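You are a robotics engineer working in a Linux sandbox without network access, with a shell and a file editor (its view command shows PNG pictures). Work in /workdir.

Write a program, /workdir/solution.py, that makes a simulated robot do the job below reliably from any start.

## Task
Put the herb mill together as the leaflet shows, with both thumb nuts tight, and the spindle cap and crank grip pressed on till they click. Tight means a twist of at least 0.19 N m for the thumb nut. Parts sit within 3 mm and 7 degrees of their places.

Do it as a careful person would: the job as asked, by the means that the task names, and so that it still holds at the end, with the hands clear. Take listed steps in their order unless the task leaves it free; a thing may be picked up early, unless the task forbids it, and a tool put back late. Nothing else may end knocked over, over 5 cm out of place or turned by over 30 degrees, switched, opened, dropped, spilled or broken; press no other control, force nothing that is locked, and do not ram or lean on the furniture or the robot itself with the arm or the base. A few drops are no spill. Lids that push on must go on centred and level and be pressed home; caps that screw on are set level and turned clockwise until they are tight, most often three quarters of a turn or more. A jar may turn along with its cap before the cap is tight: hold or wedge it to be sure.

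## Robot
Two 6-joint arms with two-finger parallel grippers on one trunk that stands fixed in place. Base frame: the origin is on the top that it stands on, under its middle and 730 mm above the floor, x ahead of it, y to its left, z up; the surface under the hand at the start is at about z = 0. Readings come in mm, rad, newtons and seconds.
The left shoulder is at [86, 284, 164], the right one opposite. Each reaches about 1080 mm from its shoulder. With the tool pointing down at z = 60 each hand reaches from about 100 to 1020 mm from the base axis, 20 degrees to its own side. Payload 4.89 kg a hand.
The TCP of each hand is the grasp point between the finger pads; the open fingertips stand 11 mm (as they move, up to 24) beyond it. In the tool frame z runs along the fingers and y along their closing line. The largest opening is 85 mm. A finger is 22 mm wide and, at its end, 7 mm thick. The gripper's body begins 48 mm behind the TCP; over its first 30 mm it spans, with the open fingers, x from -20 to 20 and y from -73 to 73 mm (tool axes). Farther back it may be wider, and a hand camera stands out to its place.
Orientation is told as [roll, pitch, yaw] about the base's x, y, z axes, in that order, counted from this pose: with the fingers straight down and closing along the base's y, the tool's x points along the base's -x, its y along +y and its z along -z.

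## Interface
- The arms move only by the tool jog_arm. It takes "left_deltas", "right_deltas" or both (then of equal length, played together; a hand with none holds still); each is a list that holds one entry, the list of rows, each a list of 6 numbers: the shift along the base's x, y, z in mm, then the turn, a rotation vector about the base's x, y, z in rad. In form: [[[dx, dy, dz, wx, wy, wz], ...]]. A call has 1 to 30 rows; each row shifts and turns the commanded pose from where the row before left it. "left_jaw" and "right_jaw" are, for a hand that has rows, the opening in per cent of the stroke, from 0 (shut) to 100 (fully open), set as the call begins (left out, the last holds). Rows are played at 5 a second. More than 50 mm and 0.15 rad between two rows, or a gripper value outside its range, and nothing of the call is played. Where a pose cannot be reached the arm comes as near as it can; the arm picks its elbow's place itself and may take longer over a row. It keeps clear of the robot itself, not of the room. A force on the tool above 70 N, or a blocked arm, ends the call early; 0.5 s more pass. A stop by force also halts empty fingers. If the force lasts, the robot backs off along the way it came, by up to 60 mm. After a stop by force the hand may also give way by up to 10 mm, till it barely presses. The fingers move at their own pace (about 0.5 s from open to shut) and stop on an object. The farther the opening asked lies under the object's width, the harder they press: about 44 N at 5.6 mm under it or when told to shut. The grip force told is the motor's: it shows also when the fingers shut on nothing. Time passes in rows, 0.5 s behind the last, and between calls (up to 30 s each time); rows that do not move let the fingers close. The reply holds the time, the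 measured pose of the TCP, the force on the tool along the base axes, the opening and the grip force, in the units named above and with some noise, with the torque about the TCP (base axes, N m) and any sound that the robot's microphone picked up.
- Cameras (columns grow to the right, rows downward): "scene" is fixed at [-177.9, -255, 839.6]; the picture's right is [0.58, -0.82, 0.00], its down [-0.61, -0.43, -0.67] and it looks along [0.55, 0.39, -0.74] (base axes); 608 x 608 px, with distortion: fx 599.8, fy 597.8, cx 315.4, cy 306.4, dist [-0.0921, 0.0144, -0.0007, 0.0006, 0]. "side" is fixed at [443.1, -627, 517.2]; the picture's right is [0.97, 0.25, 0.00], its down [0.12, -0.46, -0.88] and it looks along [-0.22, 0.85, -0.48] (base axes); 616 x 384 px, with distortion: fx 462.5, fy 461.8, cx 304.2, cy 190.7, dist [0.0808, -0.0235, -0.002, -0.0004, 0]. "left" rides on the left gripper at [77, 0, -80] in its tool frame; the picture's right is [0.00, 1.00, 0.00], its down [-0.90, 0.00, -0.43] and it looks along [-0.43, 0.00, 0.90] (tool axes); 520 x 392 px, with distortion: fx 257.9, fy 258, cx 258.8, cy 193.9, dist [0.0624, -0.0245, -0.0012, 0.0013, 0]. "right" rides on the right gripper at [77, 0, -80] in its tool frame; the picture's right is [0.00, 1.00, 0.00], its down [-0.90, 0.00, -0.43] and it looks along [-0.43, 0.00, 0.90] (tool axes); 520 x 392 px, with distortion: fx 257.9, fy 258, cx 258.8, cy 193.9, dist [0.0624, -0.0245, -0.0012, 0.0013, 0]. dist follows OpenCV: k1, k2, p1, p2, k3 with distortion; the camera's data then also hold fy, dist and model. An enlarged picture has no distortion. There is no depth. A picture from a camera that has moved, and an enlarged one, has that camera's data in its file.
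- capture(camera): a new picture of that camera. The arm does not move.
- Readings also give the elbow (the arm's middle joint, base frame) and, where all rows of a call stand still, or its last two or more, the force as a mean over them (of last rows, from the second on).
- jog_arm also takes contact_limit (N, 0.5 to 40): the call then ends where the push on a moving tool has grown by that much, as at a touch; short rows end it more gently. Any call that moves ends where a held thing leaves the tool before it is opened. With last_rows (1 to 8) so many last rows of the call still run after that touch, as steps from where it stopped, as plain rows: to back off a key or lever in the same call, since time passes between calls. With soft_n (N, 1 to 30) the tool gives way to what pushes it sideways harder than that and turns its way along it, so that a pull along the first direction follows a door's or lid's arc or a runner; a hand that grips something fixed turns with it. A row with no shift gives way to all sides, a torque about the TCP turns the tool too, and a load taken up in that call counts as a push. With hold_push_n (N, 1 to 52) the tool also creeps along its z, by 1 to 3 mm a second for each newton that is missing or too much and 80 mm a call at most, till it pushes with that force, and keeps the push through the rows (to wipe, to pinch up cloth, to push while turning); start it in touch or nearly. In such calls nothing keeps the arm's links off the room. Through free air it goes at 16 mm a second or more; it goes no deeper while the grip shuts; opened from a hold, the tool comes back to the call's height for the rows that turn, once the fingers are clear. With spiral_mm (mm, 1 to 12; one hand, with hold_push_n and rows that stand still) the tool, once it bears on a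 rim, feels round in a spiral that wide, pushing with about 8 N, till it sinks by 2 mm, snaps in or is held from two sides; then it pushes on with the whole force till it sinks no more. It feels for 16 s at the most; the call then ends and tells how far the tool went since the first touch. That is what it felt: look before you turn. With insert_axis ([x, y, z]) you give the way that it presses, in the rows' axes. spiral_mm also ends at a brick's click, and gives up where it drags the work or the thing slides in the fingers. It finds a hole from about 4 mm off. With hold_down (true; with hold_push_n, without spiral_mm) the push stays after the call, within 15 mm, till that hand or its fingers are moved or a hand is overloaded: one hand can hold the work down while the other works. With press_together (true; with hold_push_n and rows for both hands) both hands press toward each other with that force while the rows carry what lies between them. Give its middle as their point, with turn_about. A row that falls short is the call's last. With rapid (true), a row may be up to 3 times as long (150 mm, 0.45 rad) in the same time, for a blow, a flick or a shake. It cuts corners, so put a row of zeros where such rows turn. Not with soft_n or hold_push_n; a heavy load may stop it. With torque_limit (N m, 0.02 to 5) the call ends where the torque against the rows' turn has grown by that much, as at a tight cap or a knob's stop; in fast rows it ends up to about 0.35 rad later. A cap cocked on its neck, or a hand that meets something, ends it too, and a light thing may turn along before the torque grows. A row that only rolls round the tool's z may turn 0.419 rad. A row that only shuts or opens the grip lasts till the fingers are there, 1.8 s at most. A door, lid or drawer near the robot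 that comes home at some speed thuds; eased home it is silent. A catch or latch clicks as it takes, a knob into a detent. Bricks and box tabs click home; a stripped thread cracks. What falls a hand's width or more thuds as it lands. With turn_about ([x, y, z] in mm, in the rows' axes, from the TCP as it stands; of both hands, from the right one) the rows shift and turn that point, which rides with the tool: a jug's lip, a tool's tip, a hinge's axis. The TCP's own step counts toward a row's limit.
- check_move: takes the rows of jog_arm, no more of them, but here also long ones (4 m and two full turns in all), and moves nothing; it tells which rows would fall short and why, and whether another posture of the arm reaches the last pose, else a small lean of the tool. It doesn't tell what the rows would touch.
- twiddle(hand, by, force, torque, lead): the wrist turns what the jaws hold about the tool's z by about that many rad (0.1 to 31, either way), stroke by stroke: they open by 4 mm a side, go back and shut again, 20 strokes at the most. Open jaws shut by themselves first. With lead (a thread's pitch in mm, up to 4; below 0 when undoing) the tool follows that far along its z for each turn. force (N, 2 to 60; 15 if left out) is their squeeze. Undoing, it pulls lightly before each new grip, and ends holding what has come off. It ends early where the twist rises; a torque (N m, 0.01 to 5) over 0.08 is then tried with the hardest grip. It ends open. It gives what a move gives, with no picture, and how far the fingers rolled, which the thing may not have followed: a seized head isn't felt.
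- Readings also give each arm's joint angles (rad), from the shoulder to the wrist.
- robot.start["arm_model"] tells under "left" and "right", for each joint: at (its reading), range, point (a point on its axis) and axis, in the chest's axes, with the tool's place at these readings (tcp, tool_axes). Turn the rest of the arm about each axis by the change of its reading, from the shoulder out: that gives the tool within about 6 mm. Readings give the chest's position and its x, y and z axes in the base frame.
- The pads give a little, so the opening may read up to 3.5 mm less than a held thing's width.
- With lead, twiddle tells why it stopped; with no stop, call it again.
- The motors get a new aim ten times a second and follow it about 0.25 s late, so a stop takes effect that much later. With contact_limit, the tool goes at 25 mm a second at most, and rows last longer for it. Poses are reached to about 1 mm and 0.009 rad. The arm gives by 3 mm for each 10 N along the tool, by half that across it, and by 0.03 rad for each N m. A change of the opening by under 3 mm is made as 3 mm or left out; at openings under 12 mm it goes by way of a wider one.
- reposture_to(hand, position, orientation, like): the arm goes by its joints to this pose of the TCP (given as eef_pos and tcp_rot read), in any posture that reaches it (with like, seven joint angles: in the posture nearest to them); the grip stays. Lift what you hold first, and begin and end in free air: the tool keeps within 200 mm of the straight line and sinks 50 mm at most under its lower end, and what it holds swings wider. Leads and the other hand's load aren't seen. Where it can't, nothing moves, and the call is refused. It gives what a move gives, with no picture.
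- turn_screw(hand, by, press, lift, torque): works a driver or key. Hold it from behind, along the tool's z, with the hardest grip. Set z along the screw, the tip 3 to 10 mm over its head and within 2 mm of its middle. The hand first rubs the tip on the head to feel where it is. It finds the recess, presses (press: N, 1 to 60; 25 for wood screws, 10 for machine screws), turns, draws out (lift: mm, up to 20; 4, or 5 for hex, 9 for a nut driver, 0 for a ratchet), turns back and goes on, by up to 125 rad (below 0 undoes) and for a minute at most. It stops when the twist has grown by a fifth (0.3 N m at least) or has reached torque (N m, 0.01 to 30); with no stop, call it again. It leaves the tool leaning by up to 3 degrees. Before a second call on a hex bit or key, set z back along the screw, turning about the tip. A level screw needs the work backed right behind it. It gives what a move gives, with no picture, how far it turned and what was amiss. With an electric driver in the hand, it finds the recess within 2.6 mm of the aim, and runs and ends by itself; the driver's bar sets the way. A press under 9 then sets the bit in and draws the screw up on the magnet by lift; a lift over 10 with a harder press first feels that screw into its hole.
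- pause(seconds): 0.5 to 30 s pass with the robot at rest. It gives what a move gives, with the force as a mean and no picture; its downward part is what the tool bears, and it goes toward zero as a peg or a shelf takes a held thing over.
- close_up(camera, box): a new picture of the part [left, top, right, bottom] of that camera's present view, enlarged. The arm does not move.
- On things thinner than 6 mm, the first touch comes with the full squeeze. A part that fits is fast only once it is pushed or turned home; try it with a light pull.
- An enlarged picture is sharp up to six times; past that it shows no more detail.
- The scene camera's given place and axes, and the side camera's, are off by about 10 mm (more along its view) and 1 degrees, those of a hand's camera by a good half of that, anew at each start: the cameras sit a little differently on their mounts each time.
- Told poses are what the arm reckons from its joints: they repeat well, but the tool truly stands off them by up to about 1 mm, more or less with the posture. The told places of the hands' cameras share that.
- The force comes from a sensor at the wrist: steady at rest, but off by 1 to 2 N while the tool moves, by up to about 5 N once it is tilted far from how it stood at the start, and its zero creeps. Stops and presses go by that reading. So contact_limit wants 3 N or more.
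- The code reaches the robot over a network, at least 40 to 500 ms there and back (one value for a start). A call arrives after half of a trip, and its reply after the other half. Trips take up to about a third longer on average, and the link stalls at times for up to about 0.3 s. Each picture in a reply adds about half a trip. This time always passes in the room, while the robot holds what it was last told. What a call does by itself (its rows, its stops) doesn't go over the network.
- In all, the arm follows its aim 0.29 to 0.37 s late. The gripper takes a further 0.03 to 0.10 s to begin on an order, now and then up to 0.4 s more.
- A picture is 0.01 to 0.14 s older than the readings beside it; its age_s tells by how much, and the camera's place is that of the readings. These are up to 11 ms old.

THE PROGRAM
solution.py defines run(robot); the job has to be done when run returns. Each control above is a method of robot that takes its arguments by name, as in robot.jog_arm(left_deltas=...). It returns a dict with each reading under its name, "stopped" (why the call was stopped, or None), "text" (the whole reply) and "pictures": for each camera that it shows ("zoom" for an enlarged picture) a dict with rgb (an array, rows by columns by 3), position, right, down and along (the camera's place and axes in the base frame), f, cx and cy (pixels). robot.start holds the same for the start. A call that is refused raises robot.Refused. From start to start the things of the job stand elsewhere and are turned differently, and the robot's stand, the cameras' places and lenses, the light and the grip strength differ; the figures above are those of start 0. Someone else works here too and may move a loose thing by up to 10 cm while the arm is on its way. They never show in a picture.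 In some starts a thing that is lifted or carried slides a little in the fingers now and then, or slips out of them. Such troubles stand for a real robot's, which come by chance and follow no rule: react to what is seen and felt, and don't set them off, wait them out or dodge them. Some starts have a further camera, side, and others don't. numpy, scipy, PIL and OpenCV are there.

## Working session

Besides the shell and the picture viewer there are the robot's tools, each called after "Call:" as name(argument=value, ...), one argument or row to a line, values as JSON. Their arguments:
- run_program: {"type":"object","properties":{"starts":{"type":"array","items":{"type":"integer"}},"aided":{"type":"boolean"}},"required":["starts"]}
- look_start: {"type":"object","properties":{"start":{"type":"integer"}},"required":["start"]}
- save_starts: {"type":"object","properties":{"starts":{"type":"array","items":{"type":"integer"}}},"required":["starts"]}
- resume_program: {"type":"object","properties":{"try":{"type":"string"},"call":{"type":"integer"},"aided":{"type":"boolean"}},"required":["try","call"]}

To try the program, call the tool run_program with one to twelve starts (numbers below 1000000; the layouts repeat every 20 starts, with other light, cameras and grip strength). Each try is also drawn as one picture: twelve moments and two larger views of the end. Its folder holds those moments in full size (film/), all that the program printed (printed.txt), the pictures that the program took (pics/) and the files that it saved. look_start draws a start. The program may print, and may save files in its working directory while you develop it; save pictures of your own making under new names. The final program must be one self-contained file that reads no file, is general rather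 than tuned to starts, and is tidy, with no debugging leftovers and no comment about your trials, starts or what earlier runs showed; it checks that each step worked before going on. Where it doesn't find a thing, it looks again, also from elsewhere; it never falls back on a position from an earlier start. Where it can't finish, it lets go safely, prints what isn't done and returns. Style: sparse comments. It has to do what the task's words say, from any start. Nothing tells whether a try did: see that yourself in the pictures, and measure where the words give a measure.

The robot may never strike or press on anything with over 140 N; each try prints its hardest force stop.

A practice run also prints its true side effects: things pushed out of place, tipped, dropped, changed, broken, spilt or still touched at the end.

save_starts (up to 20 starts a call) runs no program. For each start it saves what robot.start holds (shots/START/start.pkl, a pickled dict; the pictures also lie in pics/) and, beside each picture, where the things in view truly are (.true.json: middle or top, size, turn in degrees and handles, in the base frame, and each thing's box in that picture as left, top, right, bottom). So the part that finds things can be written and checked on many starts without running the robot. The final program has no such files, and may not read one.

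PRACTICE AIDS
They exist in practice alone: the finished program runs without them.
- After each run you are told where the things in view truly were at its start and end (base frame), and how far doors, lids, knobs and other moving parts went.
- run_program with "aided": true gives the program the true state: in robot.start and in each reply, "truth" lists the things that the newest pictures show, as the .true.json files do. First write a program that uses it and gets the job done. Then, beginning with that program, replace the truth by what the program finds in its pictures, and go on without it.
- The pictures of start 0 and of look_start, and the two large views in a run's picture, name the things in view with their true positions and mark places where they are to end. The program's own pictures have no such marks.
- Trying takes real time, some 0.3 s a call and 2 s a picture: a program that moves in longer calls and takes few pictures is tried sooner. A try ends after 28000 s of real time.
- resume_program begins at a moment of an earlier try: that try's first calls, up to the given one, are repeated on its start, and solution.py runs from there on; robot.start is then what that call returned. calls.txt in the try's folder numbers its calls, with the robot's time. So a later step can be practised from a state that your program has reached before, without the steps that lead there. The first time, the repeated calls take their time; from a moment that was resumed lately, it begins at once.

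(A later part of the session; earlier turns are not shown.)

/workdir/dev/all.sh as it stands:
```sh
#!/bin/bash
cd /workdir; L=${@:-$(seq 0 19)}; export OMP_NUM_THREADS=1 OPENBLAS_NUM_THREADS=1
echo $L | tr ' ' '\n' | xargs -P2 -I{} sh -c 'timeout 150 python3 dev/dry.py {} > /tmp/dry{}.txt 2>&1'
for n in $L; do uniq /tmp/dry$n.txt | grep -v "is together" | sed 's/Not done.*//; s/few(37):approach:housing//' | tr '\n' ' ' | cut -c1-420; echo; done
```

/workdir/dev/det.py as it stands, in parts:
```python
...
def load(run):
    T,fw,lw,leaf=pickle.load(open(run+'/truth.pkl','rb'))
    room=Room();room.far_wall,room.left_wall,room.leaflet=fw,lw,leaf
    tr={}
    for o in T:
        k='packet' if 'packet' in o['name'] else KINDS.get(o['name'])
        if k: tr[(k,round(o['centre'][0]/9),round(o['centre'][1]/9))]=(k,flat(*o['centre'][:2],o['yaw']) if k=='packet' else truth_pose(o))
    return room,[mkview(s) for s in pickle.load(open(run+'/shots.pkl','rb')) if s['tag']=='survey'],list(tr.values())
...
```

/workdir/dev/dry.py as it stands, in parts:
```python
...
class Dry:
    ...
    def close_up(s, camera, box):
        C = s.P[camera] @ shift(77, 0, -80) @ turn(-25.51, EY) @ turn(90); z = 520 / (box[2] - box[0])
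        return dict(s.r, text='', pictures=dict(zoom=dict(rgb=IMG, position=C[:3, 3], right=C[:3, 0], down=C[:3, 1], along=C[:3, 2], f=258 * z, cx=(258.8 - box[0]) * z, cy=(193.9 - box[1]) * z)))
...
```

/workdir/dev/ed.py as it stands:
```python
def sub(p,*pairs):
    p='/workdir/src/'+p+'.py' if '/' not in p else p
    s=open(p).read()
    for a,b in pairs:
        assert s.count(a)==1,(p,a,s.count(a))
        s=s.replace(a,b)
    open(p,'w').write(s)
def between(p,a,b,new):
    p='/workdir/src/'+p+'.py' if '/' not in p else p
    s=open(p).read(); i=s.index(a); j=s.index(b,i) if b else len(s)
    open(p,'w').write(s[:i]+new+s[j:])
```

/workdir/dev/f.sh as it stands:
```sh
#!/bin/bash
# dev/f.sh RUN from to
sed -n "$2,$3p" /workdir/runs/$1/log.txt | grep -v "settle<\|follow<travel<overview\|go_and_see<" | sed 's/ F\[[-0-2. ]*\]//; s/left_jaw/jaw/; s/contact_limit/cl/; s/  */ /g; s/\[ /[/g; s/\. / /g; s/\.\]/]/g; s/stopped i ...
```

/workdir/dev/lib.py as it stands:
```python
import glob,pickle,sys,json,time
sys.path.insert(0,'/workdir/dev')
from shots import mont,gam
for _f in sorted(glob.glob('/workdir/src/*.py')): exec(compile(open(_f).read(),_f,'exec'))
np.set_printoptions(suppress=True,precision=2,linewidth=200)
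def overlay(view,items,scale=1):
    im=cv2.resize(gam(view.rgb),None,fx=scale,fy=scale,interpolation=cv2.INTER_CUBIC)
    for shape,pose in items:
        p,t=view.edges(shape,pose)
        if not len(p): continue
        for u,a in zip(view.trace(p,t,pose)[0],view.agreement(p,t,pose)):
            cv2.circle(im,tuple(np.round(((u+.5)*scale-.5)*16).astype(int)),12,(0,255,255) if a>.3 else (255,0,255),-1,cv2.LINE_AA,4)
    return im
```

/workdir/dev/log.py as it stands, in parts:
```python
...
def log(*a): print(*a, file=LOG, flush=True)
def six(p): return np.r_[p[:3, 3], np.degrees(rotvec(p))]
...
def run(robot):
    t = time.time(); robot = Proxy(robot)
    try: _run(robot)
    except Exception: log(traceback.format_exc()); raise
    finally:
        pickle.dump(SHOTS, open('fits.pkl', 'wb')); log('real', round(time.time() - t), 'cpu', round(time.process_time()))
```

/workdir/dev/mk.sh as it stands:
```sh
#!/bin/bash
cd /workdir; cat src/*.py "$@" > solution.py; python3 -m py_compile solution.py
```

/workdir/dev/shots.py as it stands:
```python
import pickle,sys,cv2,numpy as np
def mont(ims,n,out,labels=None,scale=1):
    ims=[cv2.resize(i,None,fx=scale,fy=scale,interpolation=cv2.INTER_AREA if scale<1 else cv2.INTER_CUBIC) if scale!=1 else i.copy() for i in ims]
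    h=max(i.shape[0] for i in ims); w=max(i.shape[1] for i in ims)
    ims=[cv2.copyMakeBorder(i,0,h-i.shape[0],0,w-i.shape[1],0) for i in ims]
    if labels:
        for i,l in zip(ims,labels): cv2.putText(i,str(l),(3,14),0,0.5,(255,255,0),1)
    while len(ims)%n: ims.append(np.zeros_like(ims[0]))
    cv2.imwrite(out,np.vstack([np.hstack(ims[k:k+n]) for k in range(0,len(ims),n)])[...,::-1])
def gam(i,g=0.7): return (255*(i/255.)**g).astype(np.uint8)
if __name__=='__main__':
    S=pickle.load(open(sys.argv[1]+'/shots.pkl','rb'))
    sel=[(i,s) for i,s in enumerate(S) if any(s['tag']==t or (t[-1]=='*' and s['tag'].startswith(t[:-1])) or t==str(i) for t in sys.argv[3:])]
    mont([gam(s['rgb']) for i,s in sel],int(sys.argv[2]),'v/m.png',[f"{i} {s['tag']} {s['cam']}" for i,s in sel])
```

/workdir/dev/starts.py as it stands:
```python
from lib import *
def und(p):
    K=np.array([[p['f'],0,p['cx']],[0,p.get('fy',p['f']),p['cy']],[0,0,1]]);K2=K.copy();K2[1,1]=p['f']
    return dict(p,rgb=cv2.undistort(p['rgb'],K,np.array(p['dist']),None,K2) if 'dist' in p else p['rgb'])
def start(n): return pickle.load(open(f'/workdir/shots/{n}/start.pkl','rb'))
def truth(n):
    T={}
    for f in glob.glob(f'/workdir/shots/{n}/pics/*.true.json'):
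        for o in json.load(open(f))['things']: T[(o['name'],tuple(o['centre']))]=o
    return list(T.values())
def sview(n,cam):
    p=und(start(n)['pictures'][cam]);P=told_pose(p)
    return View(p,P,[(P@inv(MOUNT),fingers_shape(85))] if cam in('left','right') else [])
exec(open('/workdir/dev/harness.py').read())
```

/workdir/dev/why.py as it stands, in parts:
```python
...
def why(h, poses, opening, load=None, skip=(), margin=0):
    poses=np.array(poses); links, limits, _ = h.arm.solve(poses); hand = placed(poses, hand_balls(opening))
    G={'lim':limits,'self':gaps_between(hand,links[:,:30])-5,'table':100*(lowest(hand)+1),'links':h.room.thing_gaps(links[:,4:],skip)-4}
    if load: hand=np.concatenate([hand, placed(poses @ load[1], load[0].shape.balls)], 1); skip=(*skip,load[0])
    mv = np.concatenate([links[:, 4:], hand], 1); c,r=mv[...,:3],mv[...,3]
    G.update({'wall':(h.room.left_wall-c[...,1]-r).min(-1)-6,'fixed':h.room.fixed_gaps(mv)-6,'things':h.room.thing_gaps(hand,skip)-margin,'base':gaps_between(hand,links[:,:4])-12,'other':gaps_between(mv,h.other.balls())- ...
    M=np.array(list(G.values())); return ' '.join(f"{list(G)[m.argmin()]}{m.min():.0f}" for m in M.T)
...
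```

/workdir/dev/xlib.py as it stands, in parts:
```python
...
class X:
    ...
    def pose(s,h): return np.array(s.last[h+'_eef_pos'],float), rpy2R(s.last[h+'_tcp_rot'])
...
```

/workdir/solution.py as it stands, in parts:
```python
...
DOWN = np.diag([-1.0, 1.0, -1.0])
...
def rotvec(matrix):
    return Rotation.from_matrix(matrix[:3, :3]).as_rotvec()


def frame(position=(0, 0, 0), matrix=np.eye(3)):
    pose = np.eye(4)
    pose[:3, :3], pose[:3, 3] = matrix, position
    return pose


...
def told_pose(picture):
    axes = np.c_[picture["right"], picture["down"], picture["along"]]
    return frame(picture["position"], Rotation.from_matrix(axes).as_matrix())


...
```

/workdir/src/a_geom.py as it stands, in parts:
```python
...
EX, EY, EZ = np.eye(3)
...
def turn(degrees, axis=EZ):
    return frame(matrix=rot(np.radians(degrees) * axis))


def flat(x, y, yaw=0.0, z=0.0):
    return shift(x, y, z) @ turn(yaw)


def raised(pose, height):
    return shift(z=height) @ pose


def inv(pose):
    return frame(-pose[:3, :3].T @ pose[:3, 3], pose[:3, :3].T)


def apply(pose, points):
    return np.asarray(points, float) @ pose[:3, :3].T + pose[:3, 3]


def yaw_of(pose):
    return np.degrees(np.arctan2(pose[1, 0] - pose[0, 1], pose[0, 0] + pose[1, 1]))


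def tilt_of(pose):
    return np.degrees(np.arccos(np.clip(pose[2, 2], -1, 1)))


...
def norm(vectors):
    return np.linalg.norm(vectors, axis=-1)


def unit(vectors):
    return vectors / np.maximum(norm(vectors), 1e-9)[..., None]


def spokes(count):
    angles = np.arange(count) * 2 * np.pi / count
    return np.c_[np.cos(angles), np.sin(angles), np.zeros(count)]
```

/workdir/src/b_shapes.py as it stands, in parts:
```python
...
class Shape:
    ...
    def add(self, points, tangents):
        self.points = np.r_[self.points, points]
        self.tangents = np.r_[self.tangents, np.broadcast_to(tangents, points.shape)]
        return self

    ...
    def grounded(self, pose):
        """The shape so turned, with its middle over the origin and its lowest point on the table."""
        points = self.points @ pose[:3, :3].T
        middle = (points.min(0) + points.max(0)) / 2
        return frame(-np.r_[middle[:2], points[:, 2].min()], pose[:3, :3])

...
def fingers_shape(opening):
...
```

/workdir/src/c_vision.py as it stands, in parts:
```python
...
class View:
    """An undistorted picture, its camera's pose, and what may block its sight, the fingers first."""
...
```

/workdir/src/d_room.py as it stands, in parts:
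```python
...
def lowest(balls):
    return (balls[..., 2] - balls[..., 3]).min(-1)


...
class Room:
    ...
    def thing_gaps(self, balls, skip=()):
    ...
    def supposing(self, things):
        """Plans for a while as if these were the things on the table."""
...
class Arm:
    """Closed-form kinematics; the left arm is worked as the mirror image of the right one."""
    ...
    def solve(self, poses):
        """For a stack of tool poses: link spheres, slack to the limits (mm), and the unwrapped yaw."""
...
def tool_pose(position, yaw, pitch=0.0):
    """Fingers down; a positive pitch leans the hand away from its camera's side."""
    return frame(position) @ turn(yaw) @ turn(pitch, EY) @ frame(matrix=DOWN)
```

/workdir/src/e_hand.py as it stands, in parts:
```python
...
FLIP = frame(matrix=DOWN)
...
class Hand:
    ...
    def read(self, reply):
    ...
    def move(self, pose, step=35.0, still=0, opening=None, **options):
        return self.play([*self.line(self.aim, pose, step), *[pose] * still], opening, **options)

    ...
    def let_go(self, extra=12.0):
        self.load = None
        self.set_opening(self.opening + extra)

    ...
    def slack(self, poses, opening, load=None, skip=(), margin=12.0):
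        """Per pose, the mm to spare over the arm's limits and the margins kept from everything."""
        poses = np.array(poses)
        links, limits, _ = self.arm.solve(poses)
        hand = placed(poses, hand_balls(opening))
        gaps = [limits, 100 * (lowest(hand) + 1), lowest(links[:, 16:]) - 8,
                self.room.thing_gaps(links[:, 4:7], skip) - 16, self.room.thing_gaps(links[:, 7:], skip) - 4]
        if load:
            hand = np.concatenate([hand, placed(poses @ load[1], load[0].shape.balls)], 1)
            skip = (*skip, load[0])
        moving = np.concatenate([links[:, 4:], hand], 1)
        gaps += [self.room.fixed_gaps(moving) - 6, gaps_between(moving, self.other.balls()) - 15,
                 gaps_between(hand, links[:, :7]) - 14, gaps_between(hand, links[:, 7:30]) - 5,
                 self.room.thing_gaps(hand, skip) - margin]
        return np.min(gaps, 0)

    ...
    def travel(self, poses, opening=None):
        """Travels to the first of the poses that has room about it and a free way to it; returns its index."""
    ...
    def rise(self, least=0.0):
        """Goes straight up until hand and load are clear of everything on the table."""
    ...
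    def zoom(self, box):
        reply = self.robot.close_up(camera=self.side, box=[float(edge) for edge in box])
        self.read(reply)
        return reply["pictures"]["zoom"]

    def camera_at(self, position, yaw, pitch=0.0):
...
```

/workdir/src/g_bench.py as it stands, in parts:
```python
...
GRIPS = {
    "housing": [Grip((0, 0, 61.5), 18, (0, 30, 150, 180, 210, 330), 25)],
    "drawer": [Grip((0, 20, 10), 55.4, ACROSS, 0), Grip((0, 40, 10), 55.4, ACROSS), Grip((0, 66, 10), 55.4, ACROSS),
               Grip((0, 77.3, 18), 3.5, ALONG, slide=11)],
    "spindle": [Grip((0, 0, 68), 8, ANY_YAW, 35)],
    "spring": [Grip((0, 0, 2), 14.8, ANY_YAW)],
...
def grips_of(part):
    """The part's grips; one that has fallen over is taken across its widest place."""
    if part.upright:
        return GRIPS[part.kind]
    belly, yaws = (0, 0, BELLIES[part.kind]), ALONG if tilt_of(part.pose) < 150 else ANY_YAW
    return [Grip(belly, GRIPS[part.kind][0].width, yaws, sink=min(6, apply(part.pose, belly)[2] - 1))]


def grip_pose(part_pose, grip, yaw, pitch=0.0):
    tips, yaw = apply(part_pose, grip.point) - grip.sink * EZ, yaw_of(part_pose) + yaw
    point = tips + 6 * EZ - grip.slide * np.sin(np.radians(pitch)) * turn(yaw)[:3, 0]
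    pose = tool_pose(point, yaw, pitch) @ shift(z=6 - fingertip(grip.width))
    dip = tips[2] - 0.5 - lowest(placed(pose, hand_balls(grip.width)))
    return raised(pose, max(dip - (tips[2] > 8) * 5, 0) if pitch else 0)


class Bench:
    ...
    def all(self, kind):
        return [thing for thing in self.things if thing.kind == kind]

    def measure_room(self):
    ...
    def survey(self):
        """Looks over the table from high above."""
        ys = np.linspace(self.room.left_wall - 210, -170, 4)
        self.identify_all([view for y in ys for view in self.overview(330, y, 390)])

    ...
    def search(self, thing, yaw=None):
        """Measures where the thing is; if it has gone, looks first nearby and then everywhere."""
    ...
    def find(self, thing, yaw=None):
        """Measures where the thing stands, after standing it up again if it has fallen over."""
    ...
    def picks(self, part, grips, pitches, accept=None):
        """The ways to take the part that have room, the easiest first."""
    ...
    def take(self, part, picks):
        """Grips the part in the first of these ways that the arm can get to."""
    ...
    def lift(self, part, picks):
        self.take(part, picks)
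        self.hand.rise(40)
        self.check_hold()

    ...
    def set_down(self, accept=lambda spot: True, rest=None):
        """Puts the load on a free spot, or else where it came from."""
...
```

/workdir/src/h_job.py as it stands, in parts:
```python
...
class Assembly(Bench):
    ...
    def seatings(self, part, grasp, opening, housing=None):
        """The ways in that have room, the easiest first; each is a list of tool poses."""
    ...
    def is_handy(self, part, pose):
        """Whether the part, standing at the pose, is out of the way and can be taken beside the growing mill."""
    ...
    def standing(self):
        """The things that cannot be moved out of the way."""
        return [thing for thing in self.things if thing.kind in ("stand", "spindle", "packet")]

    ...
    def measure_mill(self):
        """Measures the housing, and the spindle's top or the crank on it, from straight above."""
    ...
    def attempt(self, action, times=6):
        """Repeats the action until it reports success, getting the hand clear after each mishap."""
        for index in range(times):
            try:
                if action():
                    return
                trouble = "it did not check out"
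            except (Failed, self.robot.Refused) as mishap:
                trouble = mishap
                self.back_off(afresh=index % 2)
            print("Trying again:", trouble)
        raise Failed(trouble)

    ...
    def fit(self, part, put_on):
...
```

```bash
cd /workdir; cat > /tmp/t2.py <<'EOF'
import sys; sys.argv=['x']
exec(open('/workdir/dev/dry.py').read().split("if __name__")[0])
R=Dry(18)
def stop(self,*a,**k):
    print('site',six(self.reserved[0].pose)); raise SystemExit
Assembly.bring_out=stop
A=[]
_c=Assembly.choose_site
def cs(self):
    A.append(self); return _c(self)
Assembly.choose_site=cs
try: run(R)
except SystemExit: pass
a=A[0]; site=a.reserved[0].pose
with a.room.supposing(a.standing()):
    for g in GRIPS['crank'][:1]:
        for yaw in g.yaws:
            print(yaw,len(a.seatings(a.crank,inv(grip_pose(np.eye(4),g,yaw)),g.width,site)))
print('spots')
n=0
for x in range(170,550,60):
    print(x,[int(any(a.is_handy(a.crank,flat(x,y,yaw)) for yaw in (0,90,180,270))) for y in range(-160,430,90)])
EOF
timeout 300 python3 /tmp/t2.py 2>&1 | tail -30
```

```text
site [222.72 212.75   0.     0.     0.    20.  ]
0 1
180 1
spots
170 [0, 1, 0, 0, 0, 0, 0]
230 [1, 1, 0, 0, 0, 0, 0]
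290 [1, 1, 1, 0, 0, 0, 0]
350 [0, 1, 1, 1, 0, 1, 0]
410 [1, 1, 0, 1, 1, 0, 0]
470 [0, 1, 1, 1, 1, 1, 0]
530 [1, 1, 0, 0, 0, 0, 0]
```

```bash
cd /workdir; dev/f.sh 032_start58 1062 1080 250; grep "TRUTH housing\|TRUTH crank\|TRUTH nut" runs/032_start58/log.txt | tail -12; grep -h "CHECK" runs/032_start58/log.txt | cut -c1-260 | head -5
```

```text
#909 t1504 follow<take<lift l [408.1 63.7 66.9] [0 -0 -1] w42.2 g0 jaw=49.4 
 fit201 take<lift grip q0.51 d[-0.2 -0.1 0 0 0 0 ] at [406.9 63.4 0 ] yaw 0.0
#911 t1506 take<lift<fetch l [407.9 64.2 33.9] [0 0 -1] w42.2 g0 cl=7 
#915 t1511 set_opening<take<lift l [408 64.2 34 ] [-0 0 0] w25.1 g32 jaw=0 
#916 t1512 rise<lift<fetch l [407.8 64.1 73.5] [-0 0 0] w25.1 g32 
 TRUTH grip [408.0, 65.0, 56.0] yaw -33.0 tilt 1 z [40.0, 72.0]
 fit202 check_hold<lift grip q0.49 d[0.5 0.2 0.7 0 0 0 ] at [407.9 64.3 40.4] yaw -0.0
 fit203 check_hold<lift grip q0.53 d[0 0.2 11.3 0 0 0 ] at [407.4 64.3 40.9] yaw -0.0
#919 t1516 follow<travel<approach l [251.9 288.4 207.8] [-0 -0 -8] w25.1 g32 the left upper arm leant on something, up to 29 N |  the arm was blocked (upper arm on something outside); the commanded pose is now the measured one
 TRUTH housing [193.0, 248.0, 52.0] yaw 23.0 tilt 0 z [0.0, 104.0]
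 TRUTH drawer [195.0, 243.0, 29.0] yaw 23.0 tilt 0 z [10.0, 48.0]
 TRUTH spindle [189.0, 260.0, 103.0] yaw -65.0 tilt 1 z [48.0, 157.0]
 TRUTH spring [189.0, 259.0, 72.0] yaw -57.0 tilt 1 z [66.0, 78.0]
 TRUTH cone [188.0, 260.0, 88.0] yaw -176.0 tilt 1 z [78.0, 98.0]
 TRUTH hopper [189.0, 260.0, 111.0] yaw 23.0 tilt 0 z [90.0, 132.0]
 TRUTH crank [221.0, 275.0, 143.0] yaw 25.0 tilt 4 z [131.0, 156.0]
      TRUTH crank [356.0, 116.0, 41.0] yaw -135.0 tilt 0 z [31.0, 51.0]
      TRUTH crank [356.0, 117.0, 10.0] yaw -135.0 tilt 0 z [0.0, 19.0]
      TRUTH crank [356.0, 117.0, 49.0] yaw -135.0 tilt 0 z [40.0, 59.0]
      TRUTH crank [216.0, 275.0, 172.0] yaw 25.0 tilt 0 z [162.0, 182.0]
      TRUTH crank [218.0, 273.0, 145.0] yaw 21.0 tilt 0 z [135.0, 155.0]
      TRUTH crank [218.0, 274.0, 144.0] yaw 23.0 tilt 3 z [132.0, 155.0]
      TRUTH housing [193.0, 248.0, 52.0] yaw 23.0 tilt 0 z [0.0, 104.0]
      TRUTH crank [221.0, 275.0, 143.0] yaw 25.0 tilt 4 z [131.0, 156.0]
      TRUTH nut [131.0, 235.0, 105.0] yaw -174.0 tilt 0 z [94.0, 116.0]
      TRUTH nut [245.0, 284.0, 105.0] yaw -162.0 tilt 0 z [94.0, 116.0]
      TRUTH crank [219.0, 274.0, 141.0] yaw 25.0 tilt 9 z [125.0, 157.0]
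      TRUTH crank [219.0, 274.0, 146.0] yaw 25.0 tilt 1 z [136.0, 155.0]
#574 CHECK way_to<travel<approach left hand would fall short: row 15 (row 15: the arm would meet the robot's body; short by 8.0 mm and 0.0 rad; no clear posture reaches the last pose from here; it does with the tool turned by [0.157, 
```

```bash
cd /workdir; cat > /tmp/t3.py <<'EOF'
import sys; sys.path.insert(0,'/workdir/dev')
from lib import *
arm=Arm((86,284,164))
st=pickle.load(open('/workdir/shots/18/start.pkl','rb'))
arm=Arm(np.add(st['arm_model']['left']['point'][0],st['chest position'])); print(arm.shoulder)
P=tool_pose((251.9,288.4,207.8),-8); L=arm.solve(P[None])[0][0]
print(L[:9])
side=unit(L[6,:3]-L[4,:3]); out=np.cross(side,EZ)
H=flat(188.3,259.5,23)
for name,p in (('spindle top',(0,0,157)),('hopper rim',None),('nut',(-62,0,116)),('crank hub',(0,0,148))):
    if p is None:
        pts=apply(H,spokes(36)*30+(0,0,132))
    else: pts=apply(H,spokes(12)*dict(n=12.4,s=3,c=10.7)[name[0]]+p)
    d=pts-arm.shoulder; ax=d@side; rad=norm(d-ax[:,None]*side)
    g=(norm(pts[:,None]-L[None,4:16,:3])-L[4:16,3]); i=g.min(1).argmin()
    print(name,'axial %.0f radial %.0f gap %.1f ball %d'%(ax[i],rad[i],g.min(),4+g[i].argmin()), 'min axial', ax.min().round(), rad[ax.argmin()].round())
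EOF
python3 /tmp/t3.py
```

```text
[ 59.9 419.9 164.1]
[[ 59.9  419.9   34.1   66.  ]
 [ 59.9  419.9   77.43  66.  ]
 [ 59.9  419.9  120.77  66.  ]
 [ 59.9  419.9  164.1   66.  ]
 [ 60.68 359.91 164.1   66.  ]
 [ 61.27 314.91 164.1   66.  ]
 [ 61.86 269.91 164.1   66.  ]
 [ 16.49 281.32 209.03  52.  ]
 [-15.55 280.9  240.86  52.  ]]
spindle top axial 162 radial 124 gap 58.1 ball 6 min axial 159.0 127.0
hopper rim axial 158 radial 102 gap 36.1 ball 6 min axial 132.0 129.0
nut axial 178 radial 76 gap 15.2 ball 6 min axial 173.0 85.0
crank hub axial 161 radial 117 gap 51.3 ball 6 min axial 151.0 129.0
```

```bash
cd /workdir; cat > /tmp/t2.py <<'EOF'
import sys; sys.argv=['x']
exec(open('/workdir/dev/why.py').read().split("_travel=")[0])
import signal
def h(s,f):
    traceback.print_stack(f,limit=9); 
    while f.f_code.co_name!='route': f=f.f_back
    l=f.f_locals; H=l['self']
    print('start',H.aim[:3,3],H.yaw,why(H,[raised(H.aim,d) for d in (0,20,50,100)],l['opening'],H.carried,margin=12), H.slack([raised(H.aim,d) for d in (0,20,50,100)],l['opening'],H.carried))
    print('goal',l['goal'][:3,3],yaw_of(l['goal']@FLIP),[len(c) for c in l['columns']],l['floor'], H.slack([raised(l['goal'],d) for d in (0,20,50,100)],l['opening'],H.carried))
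    raise SystemExit
signal.signal(signal.SIGALRM,h); signal.alarm(40)
R=Dry(18); run(R)
EOF
timeout 300 python3 /tmp/t2.py 2>&1 | tail -30
```

```text
  File "/workdir/src/g_bench.py", line 142, in inspect
    self.hand.go_and_see(points, 110 + np.ptp(points[:, :2], axis=0).max() / 2, yaw=yaw)
  File "/workdir/src/e_hand.py", line 287, in go_and_see
    self.travel(np.array(poses)[np.argsort(efforts - np.minimum(room, 16) / 3)], None if self.load else STROKE)
  File "/workdir/src/e_hand.py", line 199, in travel
    path, tries = self.way_to(poses[index], width), tries + 1
  File "/workdir/src/e_hand.py", line 180, in way_to
    path = self.route(goal, opening, 12) or self.route(goal, opening, 5)
  File "/workdir/src/e_hand.py", line 173, in route
    if all(is_free(a, b, a is way[1]) for a, b in zip(way[1:-2], way[2:-1])):
  File "/workdir/src/e_hand.py", line 173, in <genexpr>
    if all(is_free(a, b, a is way[1]) for a, b in zip(way[1:-2], way[2:-1])):
  File "/workdir/src/e_hand.py", line 168, in is_free
    and np.all(slack(across) >= least))
  File "/workdir/src/e_hand.py", line 134, in slack
    gaps += [self.room.fixed_gaps(moving) - 6, gaps_between(moving, self.other.balls()) - 15,
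  File "/workdir/src/d_room.py", line 74, in fixed_gaps
    face = np.maximum(z * np.cos(LEAFLET_LEAN) - x * np.sin(LEAFLET_LEAN), z - LEAFLET_TOP)
start [320.  50.  53.] 90.0 things18 things31 things57 things88 [17.94 31.31 56.66 77.23]
goal [280.97 433.04 114.04] 89.99999999999999 [9, 8] 0.0 [16.3  15.66 14.8  23.13]
```

```bash
cd /workdir; python3 - <<'EOF'
import sys; sys.path.insert(0,'/workdir/dev')
from ed import *
sub('e_hand',('''        gaps = [limits, 100 * (lowest(hand) + 1), lowest(links[:, 16:]) - 8,
                self.room.thing_gaps(links[:, 4:7], skip) - 16, self.room.thing_gaps(links[:, 7:], skip) - 4]
''','''        gaps = [limits, 100 * (lowest(hand) + 1), lowest(links[:, 16:]) - 8, self.room.thing_gaps(links[:, 4:], skip) - 4]
'''))
EOF
dev/all.sh 18 3
cat > dev/drop.py <<'EOF'


# ---- dev only: lets parts fall, to exercise the recovery
DROPS = ['nut', 'cap', 'grip', 'cone', 'spring', 'spindle', 'ring']
def drop_test(self):
    self.measure_room(); self.survey()
    hand = self.hand
    for kind, tilt in PLAN:
        part = self.all(kind)[0]
        log('#### DROP', kind, tilt)
        try:
            self.find(part)
            if kind == 'spindle':
                self.lift(part, self.picks(part, GRIPS[kind], (-35,)))
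            else:
                self.lift(part, self.picks(part, GRIPS[kind][:1], (-35,)))
            rest = part.shape.grounded(turn(90, hand.pose[:3, 1]) @ part.pose)
            spots = list(islice(self.spots(part, hand.grasp, hand.opening, rest), 10))
            spot = spots[hand.travel([raised(s, 32) @ inv(hand.grasp) for s in spots])]
            hand.move(raised(spot, 1) @ inv(hand.grasp), 6.0, still=1)
            hand.let_go(); hand.rise(30)
            if tilt == 180:
                part.pose = spot; part.strayed = True; self.search(part)
                fallen = part.pose
                def over(p): return part.shape.grounded(turn(90, unit(np.cross(EZ, p[:3, 2]))) @ fallen)
                self.take(part, self.picks(part, grips_of(part), (55, -35), lambda p: tilt_of(over(p.pose)) > 150 or kind == 'cone' and tilt_of(over(p.pose)) > 140))
                after = part.shape.grounded(turn(180 - tilt_of(fallen), unit(np.cross(EZ, hand.pose[:3, 2]))) @ fallen); hand.rise(25); self.set_down(rest=after)
            part.known, part.strayed = False, True
            part.pose = flat(*(part.pose[:2, 3] + (40, -30)), 0, 80)
            log('#### RECOVER', kind)
            if kind == 'spindle':
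                self.find(self.housing); self.measure_mill(); self.fit(part, self.slip_on)
            else:
                self.attempt(lambda: self.find(part) or True, 2)
            print(kind, tilt, 'recovered', part.pose[:3, 3].round())
        except (Failed, Lost, IndexError) as e:
            print(kind, tilt, 'FAILED', e); hand.load = None; hand.rise(30)
Assembly.steps = lambda self: [('drop test', lambda: drop_test(self))]
EOF
(cat dev/drop.py; echo "PLAN = [('nut', 90), ('cap', 90), ('grip', 90), ('cone', 90), ('spring', 90), ('ring', 90), ('spindle', 90)]") > /tmp/drop1.py; dev/mk.sh dev/log.py /tmp/drop1.py
```

```text
--- 18 The nut took a twist of 0.35 N m.    clock 613 calls 273 cpu 21 site[ 22. -46.   0.] out:crank>320,50 pitch:drawer:8 out:drawer>320,410 out:nut>380,140 pitch:spring:8 out:spring>470,260 PINCH lean90 head20 

--- 3 The nut took a twist of 0.35 N m.    clock 564 calls 258 cpu 20 site[ 84. 140.   0.] pitch:drawer:35 out:drawer>500,-160 pitch:nut:25 out:nut>200,-70 pitch:cone:55 out:cone>170,-160 pitch:housing:15 PINCH lean90 head30 
```

Call:
run_program(
  starts=[16],
  aided=true,
)

```text
start 16: the program crashed; ended at 3 s after 3 calls; force stops 0; side effects: none; picture: runs/037_start16/film.png
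truly, at the start (base frame, mm): mill housing middle [386.0, 161.0, 52.0], turned -90.0 degrees; catch drawer middle [236.0, 187.0, 19.0], turned -138.0 degrees; spindle middle [410.0, 289.0, 59.0], turned -77.0 degrees; burr spring middle [178.0, 45.0, 6.0], turned -15.0 degrees; cone burr middle [376.0, 381.0, 10.0], turned -162.0 degrees; ring burr middle [304.0, 379.0, 15.0], turned -53.0 degrees; hopper middle [379.0, 10.0, 21.0], turned -19.0 degrees; crank middle [100.0, 61.0, 10.0], turned 118.0 degrees; thumb nut middle [153.0, -22.0, 11.0], turned -44.0 degrees; thumb nut middle [209.0, -25.0, 11.0], turned 112.0 degrees; spindle cap middle [168.0, -133.0, 8.0], turned 12.0 degrees; crank grip middle [395.0, -117.0, 16.0], turned 121.0 degrees; leaflet middle [625.0, 50.0, 133.0], turned -89.0 degrees; spindle stand middle [410.0, 289.0, 15.0], turned -77.0 degrees; cornflower tea packet middle [460.0, -222.0, 10.0], turned -90.0 degrees; marigold tea packet middle [360.0, -222.0, 10.0], turned -90.0 degrees
truly, at the end (base frame, mm): mill housing middle [386.0, 161.0, 52.0], turned -90.0 degrees; catch drawer middle [236.0, 187.0, 19.0], turned -138.0 degrees; spindle middle [410.0, 289.0, 59.0], turned -77.0 degrees; burr spring middle [178.0, 45.0, 6.0], turned -15.0 degrees; cone burr middle [376.0, 381.0, 10.0], turned -162.0 degrees; ring burr middle [304.0, 379.0, 15.0], turned -53.0 degrees; hopper middle [379.0, 10.0, 21.0], turned -19.0 degrees; crank middle [100.0, 61.0, 10.0], turned 118.0 degrees; thumb nut middle [153.0, -22.0, 11.0], turned -44.0 degrees; thumb nut middle [209.0, -25.0, 11.0], turned 112.0 degrees; spindle cap middle [168.0, -133.0, 8.0], turned 12.0 degrees; crank grip middle [395.0, -117.0, 16.0], turned 121.0 degrees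; leaflet middle [625.0, 50.0, 133.0], turned -89.0 degrees; spindle stand middle [410.0, 289.0, 15.0], turned -77.0 degrees; cornflower tea packet middle [460.0, -222.0, 10.0], turned -90.0 degrees; marigold tea packet middle [360.0, -222.0, 10.0], turned -90.0 degrees
Stopped while drop test: 'left_eef_pos'. Not done: drop test
Traceback (most recent call last):
  File "solution.py", line 1970, in run
    try: _run(robot)
         ~~~~^^^^^^^
  File "solution.py", line 1889, in run
    assembly.stand_clear()
    ~~~~~~~~~~~~~~~~~~~~^^
  File "solution.py", line 1958, in wrapped
    try: r = f(self, *a, **k)
             ~^^^^^^^^^^^^^^^
  File "solution.py", line 1873, in stand_clear
    hand.travel([shift(0, y, z) @ hand.aim for y in (0, -100, 100) for z in (120, 60)])
    ~~~~~~~~~~~^^^^^^^^^^^^^^^^^^^^^^^^^^^^^^^^^^^^^^^^^^^^^^^^^^^^^^^^^^^^^^^^^^^^^^^^
  File "solution.py", line 828, in travel
    for index in first + np.flatnonzero(self.slack(poses[first:first + 40], width, self.carried, margin=2) > 0):
                                        ~~~~~~~~~~^^^^^^^^^^^^^^^^^^^^^^^^^^^^^^^^^^^^^^^^^^^^^^^^^^^^^^^^
  File "solution.py", line 764, in slack
    gaps += [self.room.fixed_gaps(moving) - 6, gaps_between(moving, self.other.balls()) - 15,
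             ~~~~~~~~~~~~~~~~~~~~^^^^^^^^
  File "solution.py", line 563, in fixed_gaps
    x, y, z = np.moveaxis(apply(inv(self.leaflet), centres), -1, 0)
                                ~~~^^^^^^^^^^^^^^
  File "solution.py", line 49, in inv
    return frame(-pose[:3, :3].T @ pose[:3, 3], pose[:3, :3].T)
                  ~~~~^^^^^^^^
TypeError: 'NoneType' object is not subscriptable
```

```bash
cd /workdir; grep -n "MOUNT\b\|bias" runs/032_start58/solution.py; sed -n '/def zoom/,/def panorama/p' runs/032_start58/solution.py; python3 - <<'EOF'
import sys; sys.path.insert(0,'/workdir/dev')
from lib import *
for n in (0,1,2,7,8,22,27,28,38,58):
    st=pickle.load(open(f'/workdir/shots/{n}/start.pkl','rb'))
    P=frame(st['left_eef_pos'],Rotation.from_euler('xyz',st['left_tcp_rot']).as_matrix()@DOWN)
    M=inv(P)@told_pose(st['pictures']['left']); print(n,M[:3,3],np.degrees(rotvec(M@turn(-90))),st['pictures']['left']['f'],st['pictures']['left']['rgb'].shape)
EOF
```

```text
615:MOUNT = shift(77, 0, -80) @ turn(-25.51, EY) @ turn(90)
641:    return tool_pose(position, yaw, pitch) @ shift(*-MOUNT[:3, 3])
655:        self.mount, self.bias = MOUNT, np.zeros(3)
853:            pads, quality = locate(pads_shape(85.2), [View(picture, MOUNT)], pads, [span, span, span, 0, 0, 0],
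855:        self.mount = inv(pads) @ MOUNT
856:        self.bias = self.pose[:3, 3] - (told_pose(picture) @ inv(MOUNT))[:3, 3]
862:        tool = shift(*self.bias) @ told_pose(picture) @ inv(MOUNT)
    def zoom(self, box):
        return self.robot.close_up(camera=self.side, box=[float(edge) for edge in box])["pictures"]["zoom"]

    def calibrate(self):
        """Finds how the camera truly sits on the hand, from where it sees the open finger pads."""
        self.play([self.aim] * 3, STROKE)
        pads = np.eye(4)
        for box, span in (((0, 0, *PICTURE), 28), ((70, 170, 450, 392), 2)):
            picture = self.zoom(box)
            pads, quality = locate(pads_shape(85.2), [View(picture, MOUNT)], pads, [span, span, span, 0, 0, 0],
                                   [12, 12, 12, 2, 2, 2])
        self.mount = inv(pads) @ MOUNT
        self.bias = self.pose[:3, 3] - (told_pose(picture) @ inv(MOUNT))[:3, 3]
        return quality

    def view(self, box, skip=()):
        """An enlarged view; all known things but the skipped ones may block it."""
        picture = self.zoom(box)
        tool = shift(*self.bias) @ told_pose(picture) @ inv(MOUNT)
        blockers = [(thing.pose, thing.shape) for thing in self.room.things if thing.known and thing not in skip]
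        return View(picture, tool @ self.mount, [(tool, fingers_shape(self.opening)), *blockers])

    def panorama(self):
0 [ 76.1   -0.34 -79.7 ] [ -0.06 -25.48   0.08] 257.9 (392, 520, 3)
1 [ 76.44  -1.1  -80.15] [ -0.12 -25.4    0.03] 257.9 (392, 520, 3)
2 [ 76.66  -0.95 -80.25] [ -0.01 -25.52  -0.04] 257.9 (392, 520, 3)
7 [ 77.3   -0.65 -80.3 ] [  0.01 -25.44  -0.03] 257.9 (392, 520, 3)
8 [ 76.2    0.11 -80.4 ] [  0.01 -25.49  -0.06] 257.9 (392, 520, 3)
22 [ 76.74  -0.4  -78.35] [ -0.01 -25.57  -0.09] 257.9 (392, 520, 3)
27 [ 79.7  -1.2 -79.2] [  0.01 -25.46  -0.01] 257.9 (392, 520, 3)
28 [ 74.6   -0.15 -74.1 ] [  0.04 -25.52  -0.05] 257.9 (392, 520, 3)
38 [ 77.52   0.5  -80.28] [ -0.01 -25.56   0.04] 257.9 (392, 520, 3)
58 [ 76.46  -0.83 -80.15] [  0.02 -25.46   0.04] 257.9 (392, 520, 3)
```

```bash
cd /workdir; python3 - <<'EOF'
import sys; sys.path.insert(0,'/workdir/dev')
from ed import *
sub('e_hand',('''        reply = self.robot.close_up(camera=self.side, box=[float(edge) for edge in box])
        self.read(reply)
        return reply["pictures"]["zoom"]
''','''        return self.robot.close_up(camera=self.side, box=[float(edge) for edge in box])["pictures"]["zoom"]
'''),
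('''        blockers = [(thing.pose, thing.shape) for thing in self.room.things if thing.known and thing not in skip]
        return View(picture, self.pose @ self.mount, [(self.pose, fingers_shape(self.opening)), *blockers])
''','''        tool = told_pose(picture) @ inv(self.told_mount)
        blockers = [(thing.pose, thing.shape) for thing in self.room.things if thing.known and thing not in skip]
        return View(picture, tool @ self.mount, [(tool, fingers_shape(self.opening)), *blockers])
'''))
sub('h_job',('''        except (Failed, self.robot.Refused) as mishap:
            print("The hand could''','''        except Exception as mishap:
            print("The hand could'''))
EOF
dev/mk.sh dev/log.py /tmp/drop1.py
```

```text
(no output)
```

Call:
run_program(
  starts=[16],
  aided=true,
)

```text
start 16: the program ran to its end; ended at 358 s after 226 calls; force stops 0; side effects: hm spindle is still touched; picture: runs/038_start16/film.png
truly, at the start (base frame, mm): mill housing middle [386.0, 161.0, 52.0], turned -90.0 degrees; catch drawer middle [236.0, 187.0, 19.0], turned -138.0 degrees; spindle middle [410.0, 289.0, 59.0], turned -77.0 degrees; burr spring middle [178.0, 45.0, 6.0], turned -15.0 degrees; cone burr middle [376.0, 381.0, 10.0], turned -162.0 degrees; ring burr middle [304.0, 379.0, 15.0], turned -53.0 degrees; hopper middle [379.0, 10.0, 21.0], turned -19.0 degrees; crank middle [100.0, 61.0, 10.0], turned 118.0 degrees; thumb nut middle [153.0, -22.0, 11.0], turned -44.0 degrees; thumb nut middle [209.0, -25.0, 11.0], turned 112.0 degrees; spindle cap middle [168.0, -133.0, 8.0], turned 12.0 degrees; crank grip middle [395.0, -117.0, 16.0], turned 121.0 degrees; leaflet middle [625.0, 50.0, 133.0], turned -89.0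 degrees; spindle stand middle [410.0, 289.0, 15.0], turned -77.0 degrees; cornflower tea packet middle [460.0, -222.0, 10.0], turned -90.0 degrees; marigold tea packet middle [360.0, -222.0, 10.0], turned -90.0 degrees
truly, at the end (base frame, mm): mill housing middle [386.0, 161.0, 52.0], turned -90.0 degrees; catch drawer middle [236.0, 187.0, 19.0], turned -138.0 degrees; spindle middle [411.0, 289.0, 272.0], turned -77.0 degrees; burr spring middle [171.0, 39.0, 6.0], turned -16.0 degrees; cone burr middle [409.0, 411.0, 10.0], turned -173.0 degrees; ring burr middle [291.0, 351.0, 15.0], turned -56.0 degrees; hopper middle [442.0, -8.0, 21.0], turned -19.0 degrees; crank middle [100.0, 61.0, 10.0], turned 118.0 degrees; thumb nut middle [153.0, -22.0, 11.0], turned -44.0 degrees; thumb nut middle [231.0, -38.0, 11.0], turned 113.0 degrees; spindle cap middle [171.0, -130.0, 8.0], turned 13.0 degrees; crank grip middle [381.0, -100.0, 16.0], turned 121.0 degrees; cream mailer back wall middle [412.0, -490.0, 2.0], turned to -0.0 degrees (shut 90.0, open 0.0); cream mailer middle [327.0, -490.0, 2.0], turned -90.0 degrees; cream mailer left back ear middle [411.0, -375.0, 2.0], turned to 0.0 degrees (shut 90.0, open 0.0); cream mailer lid middle [496.0, -490.0, 2.0], turned to -0.0 degrees (shut 90.0, open 0.0)
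truly, parts that move: cream mailer back wall turns from 90 (shut) to 0 (open) degrees: -0 at the start, -0 to -0 on the way, -0 at the end; cream mailer left back ear turns from 90 (shut) to 0 (open) degrees: 0 at the start, 0 to 0 on the way, 0 at the end; cream mailer lid turns from 90 (shut) to 0 (open) degrees: -0 at the start, -0 to -0 on the way, -0 at the end; cream mailer left inner wall turns from 90 (shut) to 0 (open) degrees: 0 at the start, 0 to 0 on the way, 0 at the end; cream mailer left front ear turns from 90 (shut) to 0 (open) degrees: -0 at the start, -0 to -0 on the way, -0 at the end; cream mailer left wall top turns from 90 (shut) to 0 (open) degrees: 0 at the start, 0 to 0 on the way, 0 at the end
nut 90 FAILED the nut has shifted in the fingers
cap 90 FAILED the cap has shifted in the fingers
grip 90 FAILED the grip has shifted in the fingers
cone 90 FAILED the cone has shifted in the fingers
spring 90 FAILED the left hand has no free way
ring 90 recovered [291. 351.   0.]
spindle 90 FAILED the left hand has no free way
The herb mill is together.
```

```bash
cd /workdir; grep -n "####\|!!\|check_hold\|fallen\|TRUTH \(nut\|ring\|spring\|hopper\)" runs/038_start16/log.txt | sed 's/  */ /g' | cut -c1-150 | sed -n 5,70p
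```

```text
11: TRUTH nut [209.0, -25.0, 11.0] yaw 112.0 tilt 0 z [0.0, 22.0]
64:#### DROP nut 90
73: TRUTH nut [210.0, -26.0, 51.0] yaw 112.0 tilt 1 z [40.0, 62.0]
74: fit31 check_hold<lift nut q0.22 d[-0.5 -0.5 0.4 0. 0. 0. ] at [208.5 -27.2 40.3] yaw 0.0
75: fit32 check_hold<lift nut q0.32 d[ 0. -0.3 10.8 0. 0. 0. ] at [209.1 -27. 40.7] yaw 0.0
78: TRUTH nut [231.0, -38.0, 42.0] yaw 112.0 tilt 1 z [31.0, 54.0]
79:#65 t100 set_down<check_hold<lift l [237.7 -31.5 27.2] [ 0. -35. -135.] w24.8 g45 F[0. 2. 0.] contact_limit=4 stopped in row 12 (left hand): TOUCH
80: TRUTH nut [231.0, -38.0, 11.0] yaw 113.0 tilt 1 z [0.0, 22.0]
82:#67 t103 rise<set_down<check_hold l [237.7 -31.4 57.5] [ 0. -35. -135.] w36.4 g0 F[ 0. 1. -1.] 
84:#### DROP cap 90
98: fit35 check_hold<lift cap q0.19 d[-0.5 0.1 0.1 0. 0. -0. ] at [ 165.7 -135. 40. ] yaw 0.0
99: fit36 check_hold<lift cap q0.20 d[ 0. -0.1 10.3 0. 0. -0. ] at [ 166.3 -135.2 40.2] yaw 0.0
103:#85 t130 set_down<check_hold<lift l [ 180.7 -133. 26.7] [ 0. -35. 165.] w19.6 g45 F[-1. 0. -1.] contact_limit=4 stopped in row 12 (left hand): TOU
106:#87 t133 rise<set_down<check_hold l [ 180.6 -133. 56.9] [ 0. -35. 165.] w31.2 g0 F[-1. 0. -2.] 
108:#### DROP grip 90
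122: fit39 check_hold<lift grip q0.09 d[-0.5 0.4 0.3 0. 0. 0. ] at [ 393.9 -119.4 39.5] yaw -0.0
123: fit40 check_hold<lift grip q0.13 d[ 0.2 -0.2 10.6 0. 0. 0. ] at [ 394.6 -119.9 39.8] yaw -0.0
127:#105 t158 set_down<check_hold<lift l [ 389.4 -103.2 30.3] [ -0. -35. 165.] w25.6 g45 F[-1. 0. -0.] contact_limit=4 stopped in row 12 (left hand): 
130:#107 t162 rise<set_down<check_hold l [ 389.8 -103.1 68.7] [ -0. -35. 165.] w37.6 g0 F[-1. 0. -2.] 
132:#### DROP cone 90
134: TRUTH hopper [442.0, -8.0, 21.0] yaw -19.0 tilt 0 z [0.0, 42.0]
148: fit43 check_hold<lift cone q0.15 d[ 1.3 -0.3 -0. 0. -0. 1. ] at [376.5 378.5 38.4] yaw 10.3
149: fit44 check_hold<lift cone q0.22 d[ 0.1 -0.2 10.7 0. -0. 0.1] at [375.3 378.4 39.1] yaw 9.5
153:#126 t198 set_down<check_hold<lift l [417.8 407.9 26. ] [ -1. -35. 164.] w31.6 g45 F[-1. 0. -0.] contact_limit=4 stopped in row 12 (left hand): TO
156:#128 t201 rise<set_down<check_hold l [417.5 408.1 55.4] [ -1. -35. 164.] w43.6 g0 F[-2. 0. -2.] 
158:#### DROP spring 90
169: TRUTH spring [177.0, 45.0, 6.0] yaw -26.0 tilt 0 z [0.0, 12.0]
171: TRUTH spring [176.0, 46.0, 45.0] yaw -26.0 tilt 0 z [39.0, 51.0]
172: fit47 check_hold<lift spring q0.15 d[-0. 0. 0. -0. 0. -0.] at [175.6 43.6 38.2] yaw -0.0
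173: fit48 check_hold<lift spring q0.55 d[-0. 0. 12.6 -0. 0. -0. ] at [175.6 43.6 40.8] yaw -0.0
175: TRUTH spring [176.0, 46.0, 74.0] yaw -26.0 tilt 0 z [68.0, 80.0]
176:#### DROP ring 90
178: TRUTH spring [171.0, 39.0, 6.0] yaw -16.0 tilt 0 z [0.0, 12.0]
186: TRUTH ring [302.0, 379.0, 55.0] yaw -54.0 tilt 0 z [40.0, 70.0]
187: fit51 check_hold<lift ring q0.44 d[-0.3 1.4 -0.2 0. -0. -0. ] at [302.2 379.6 39.5] yaw 0.0
188: fit52 check_hold<lift ring q0.38 d[-0.3 0.5 10. 0. -0. -0. ] at [302.3 378.8 39.7] yaw 0.0
190: TRUTH ring [320.0, 379.0, 58.0] yaw -90.0 tilt 90 z [23.0, 93.0]
192: TRUTH ring [320.0, 379.0, 27.0] yaw -90.0 tilt 90 z [-8.0, 62.0]
194: TRUTH ring [320.0, 379.0, 25.0] yaw -90.0 tilt 90 z [-10.0, 59.0]
196:#### RECOVER ring
202: fit54 fallen ring 0.71@306,377,t90,y-0 0.71@336,377,t90,y180 0.29@314,366,t90,y92 0.29@313,396,t90,y-88
208: fit58 fallen ring 0.67@336,377,t90,y180 0.67@306,377,t90,y-0 0.32@313,368,t90,y91 0.32@313,398,t90,y-89
214: TRUTH ring [320.0, 377.0, 25.0] yaw -90.0 tilt 90 z [-10.0, 59.0]
216: TRUTH ring [321.0, 377.0, 49.0] yaw -90.0 tilt 90 z [14.0, 84.0]
224: fit60 fallen ring 0.72@304,380,t90,y-0 0.72@334,380,t90,y180 0.35@311,401,t90,y-85 0.35@313,371,t90,y95
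234: TRUTH ring [319.0, 380.0, 50.0] yaw -90.0 tilt 90 z [15.0, 84.0]
237: TRUTH ring [291.0, 351.0, 47.0] yaw -57.0 tilt 0 z [31.0, 62.0]
239: TRUTH ring [291.0, 351.0, 15.0] yaw -56.0 tilt 0 z [0.0, 30.0]
244: fit62 fallen ring 1.00@291,351,t0,y0 0.29@307,351,t90,y-178 0.29@277,350,t90,y2 0.28@303,345,t90,y156
245:#### DROP spindle 90
258: fit65 check_hold<lift spindle q0.65 d[-0. 0. 0.5 0. -0. -0. ] at [410.5 288.4 44.2] yaw 13.3
259: fit66 check_hold<lift spindle q0.64 d[-0. 0. 10.5 0. -0. -0. ] at [410.5 288.4 44.2] yaw 13.3
```

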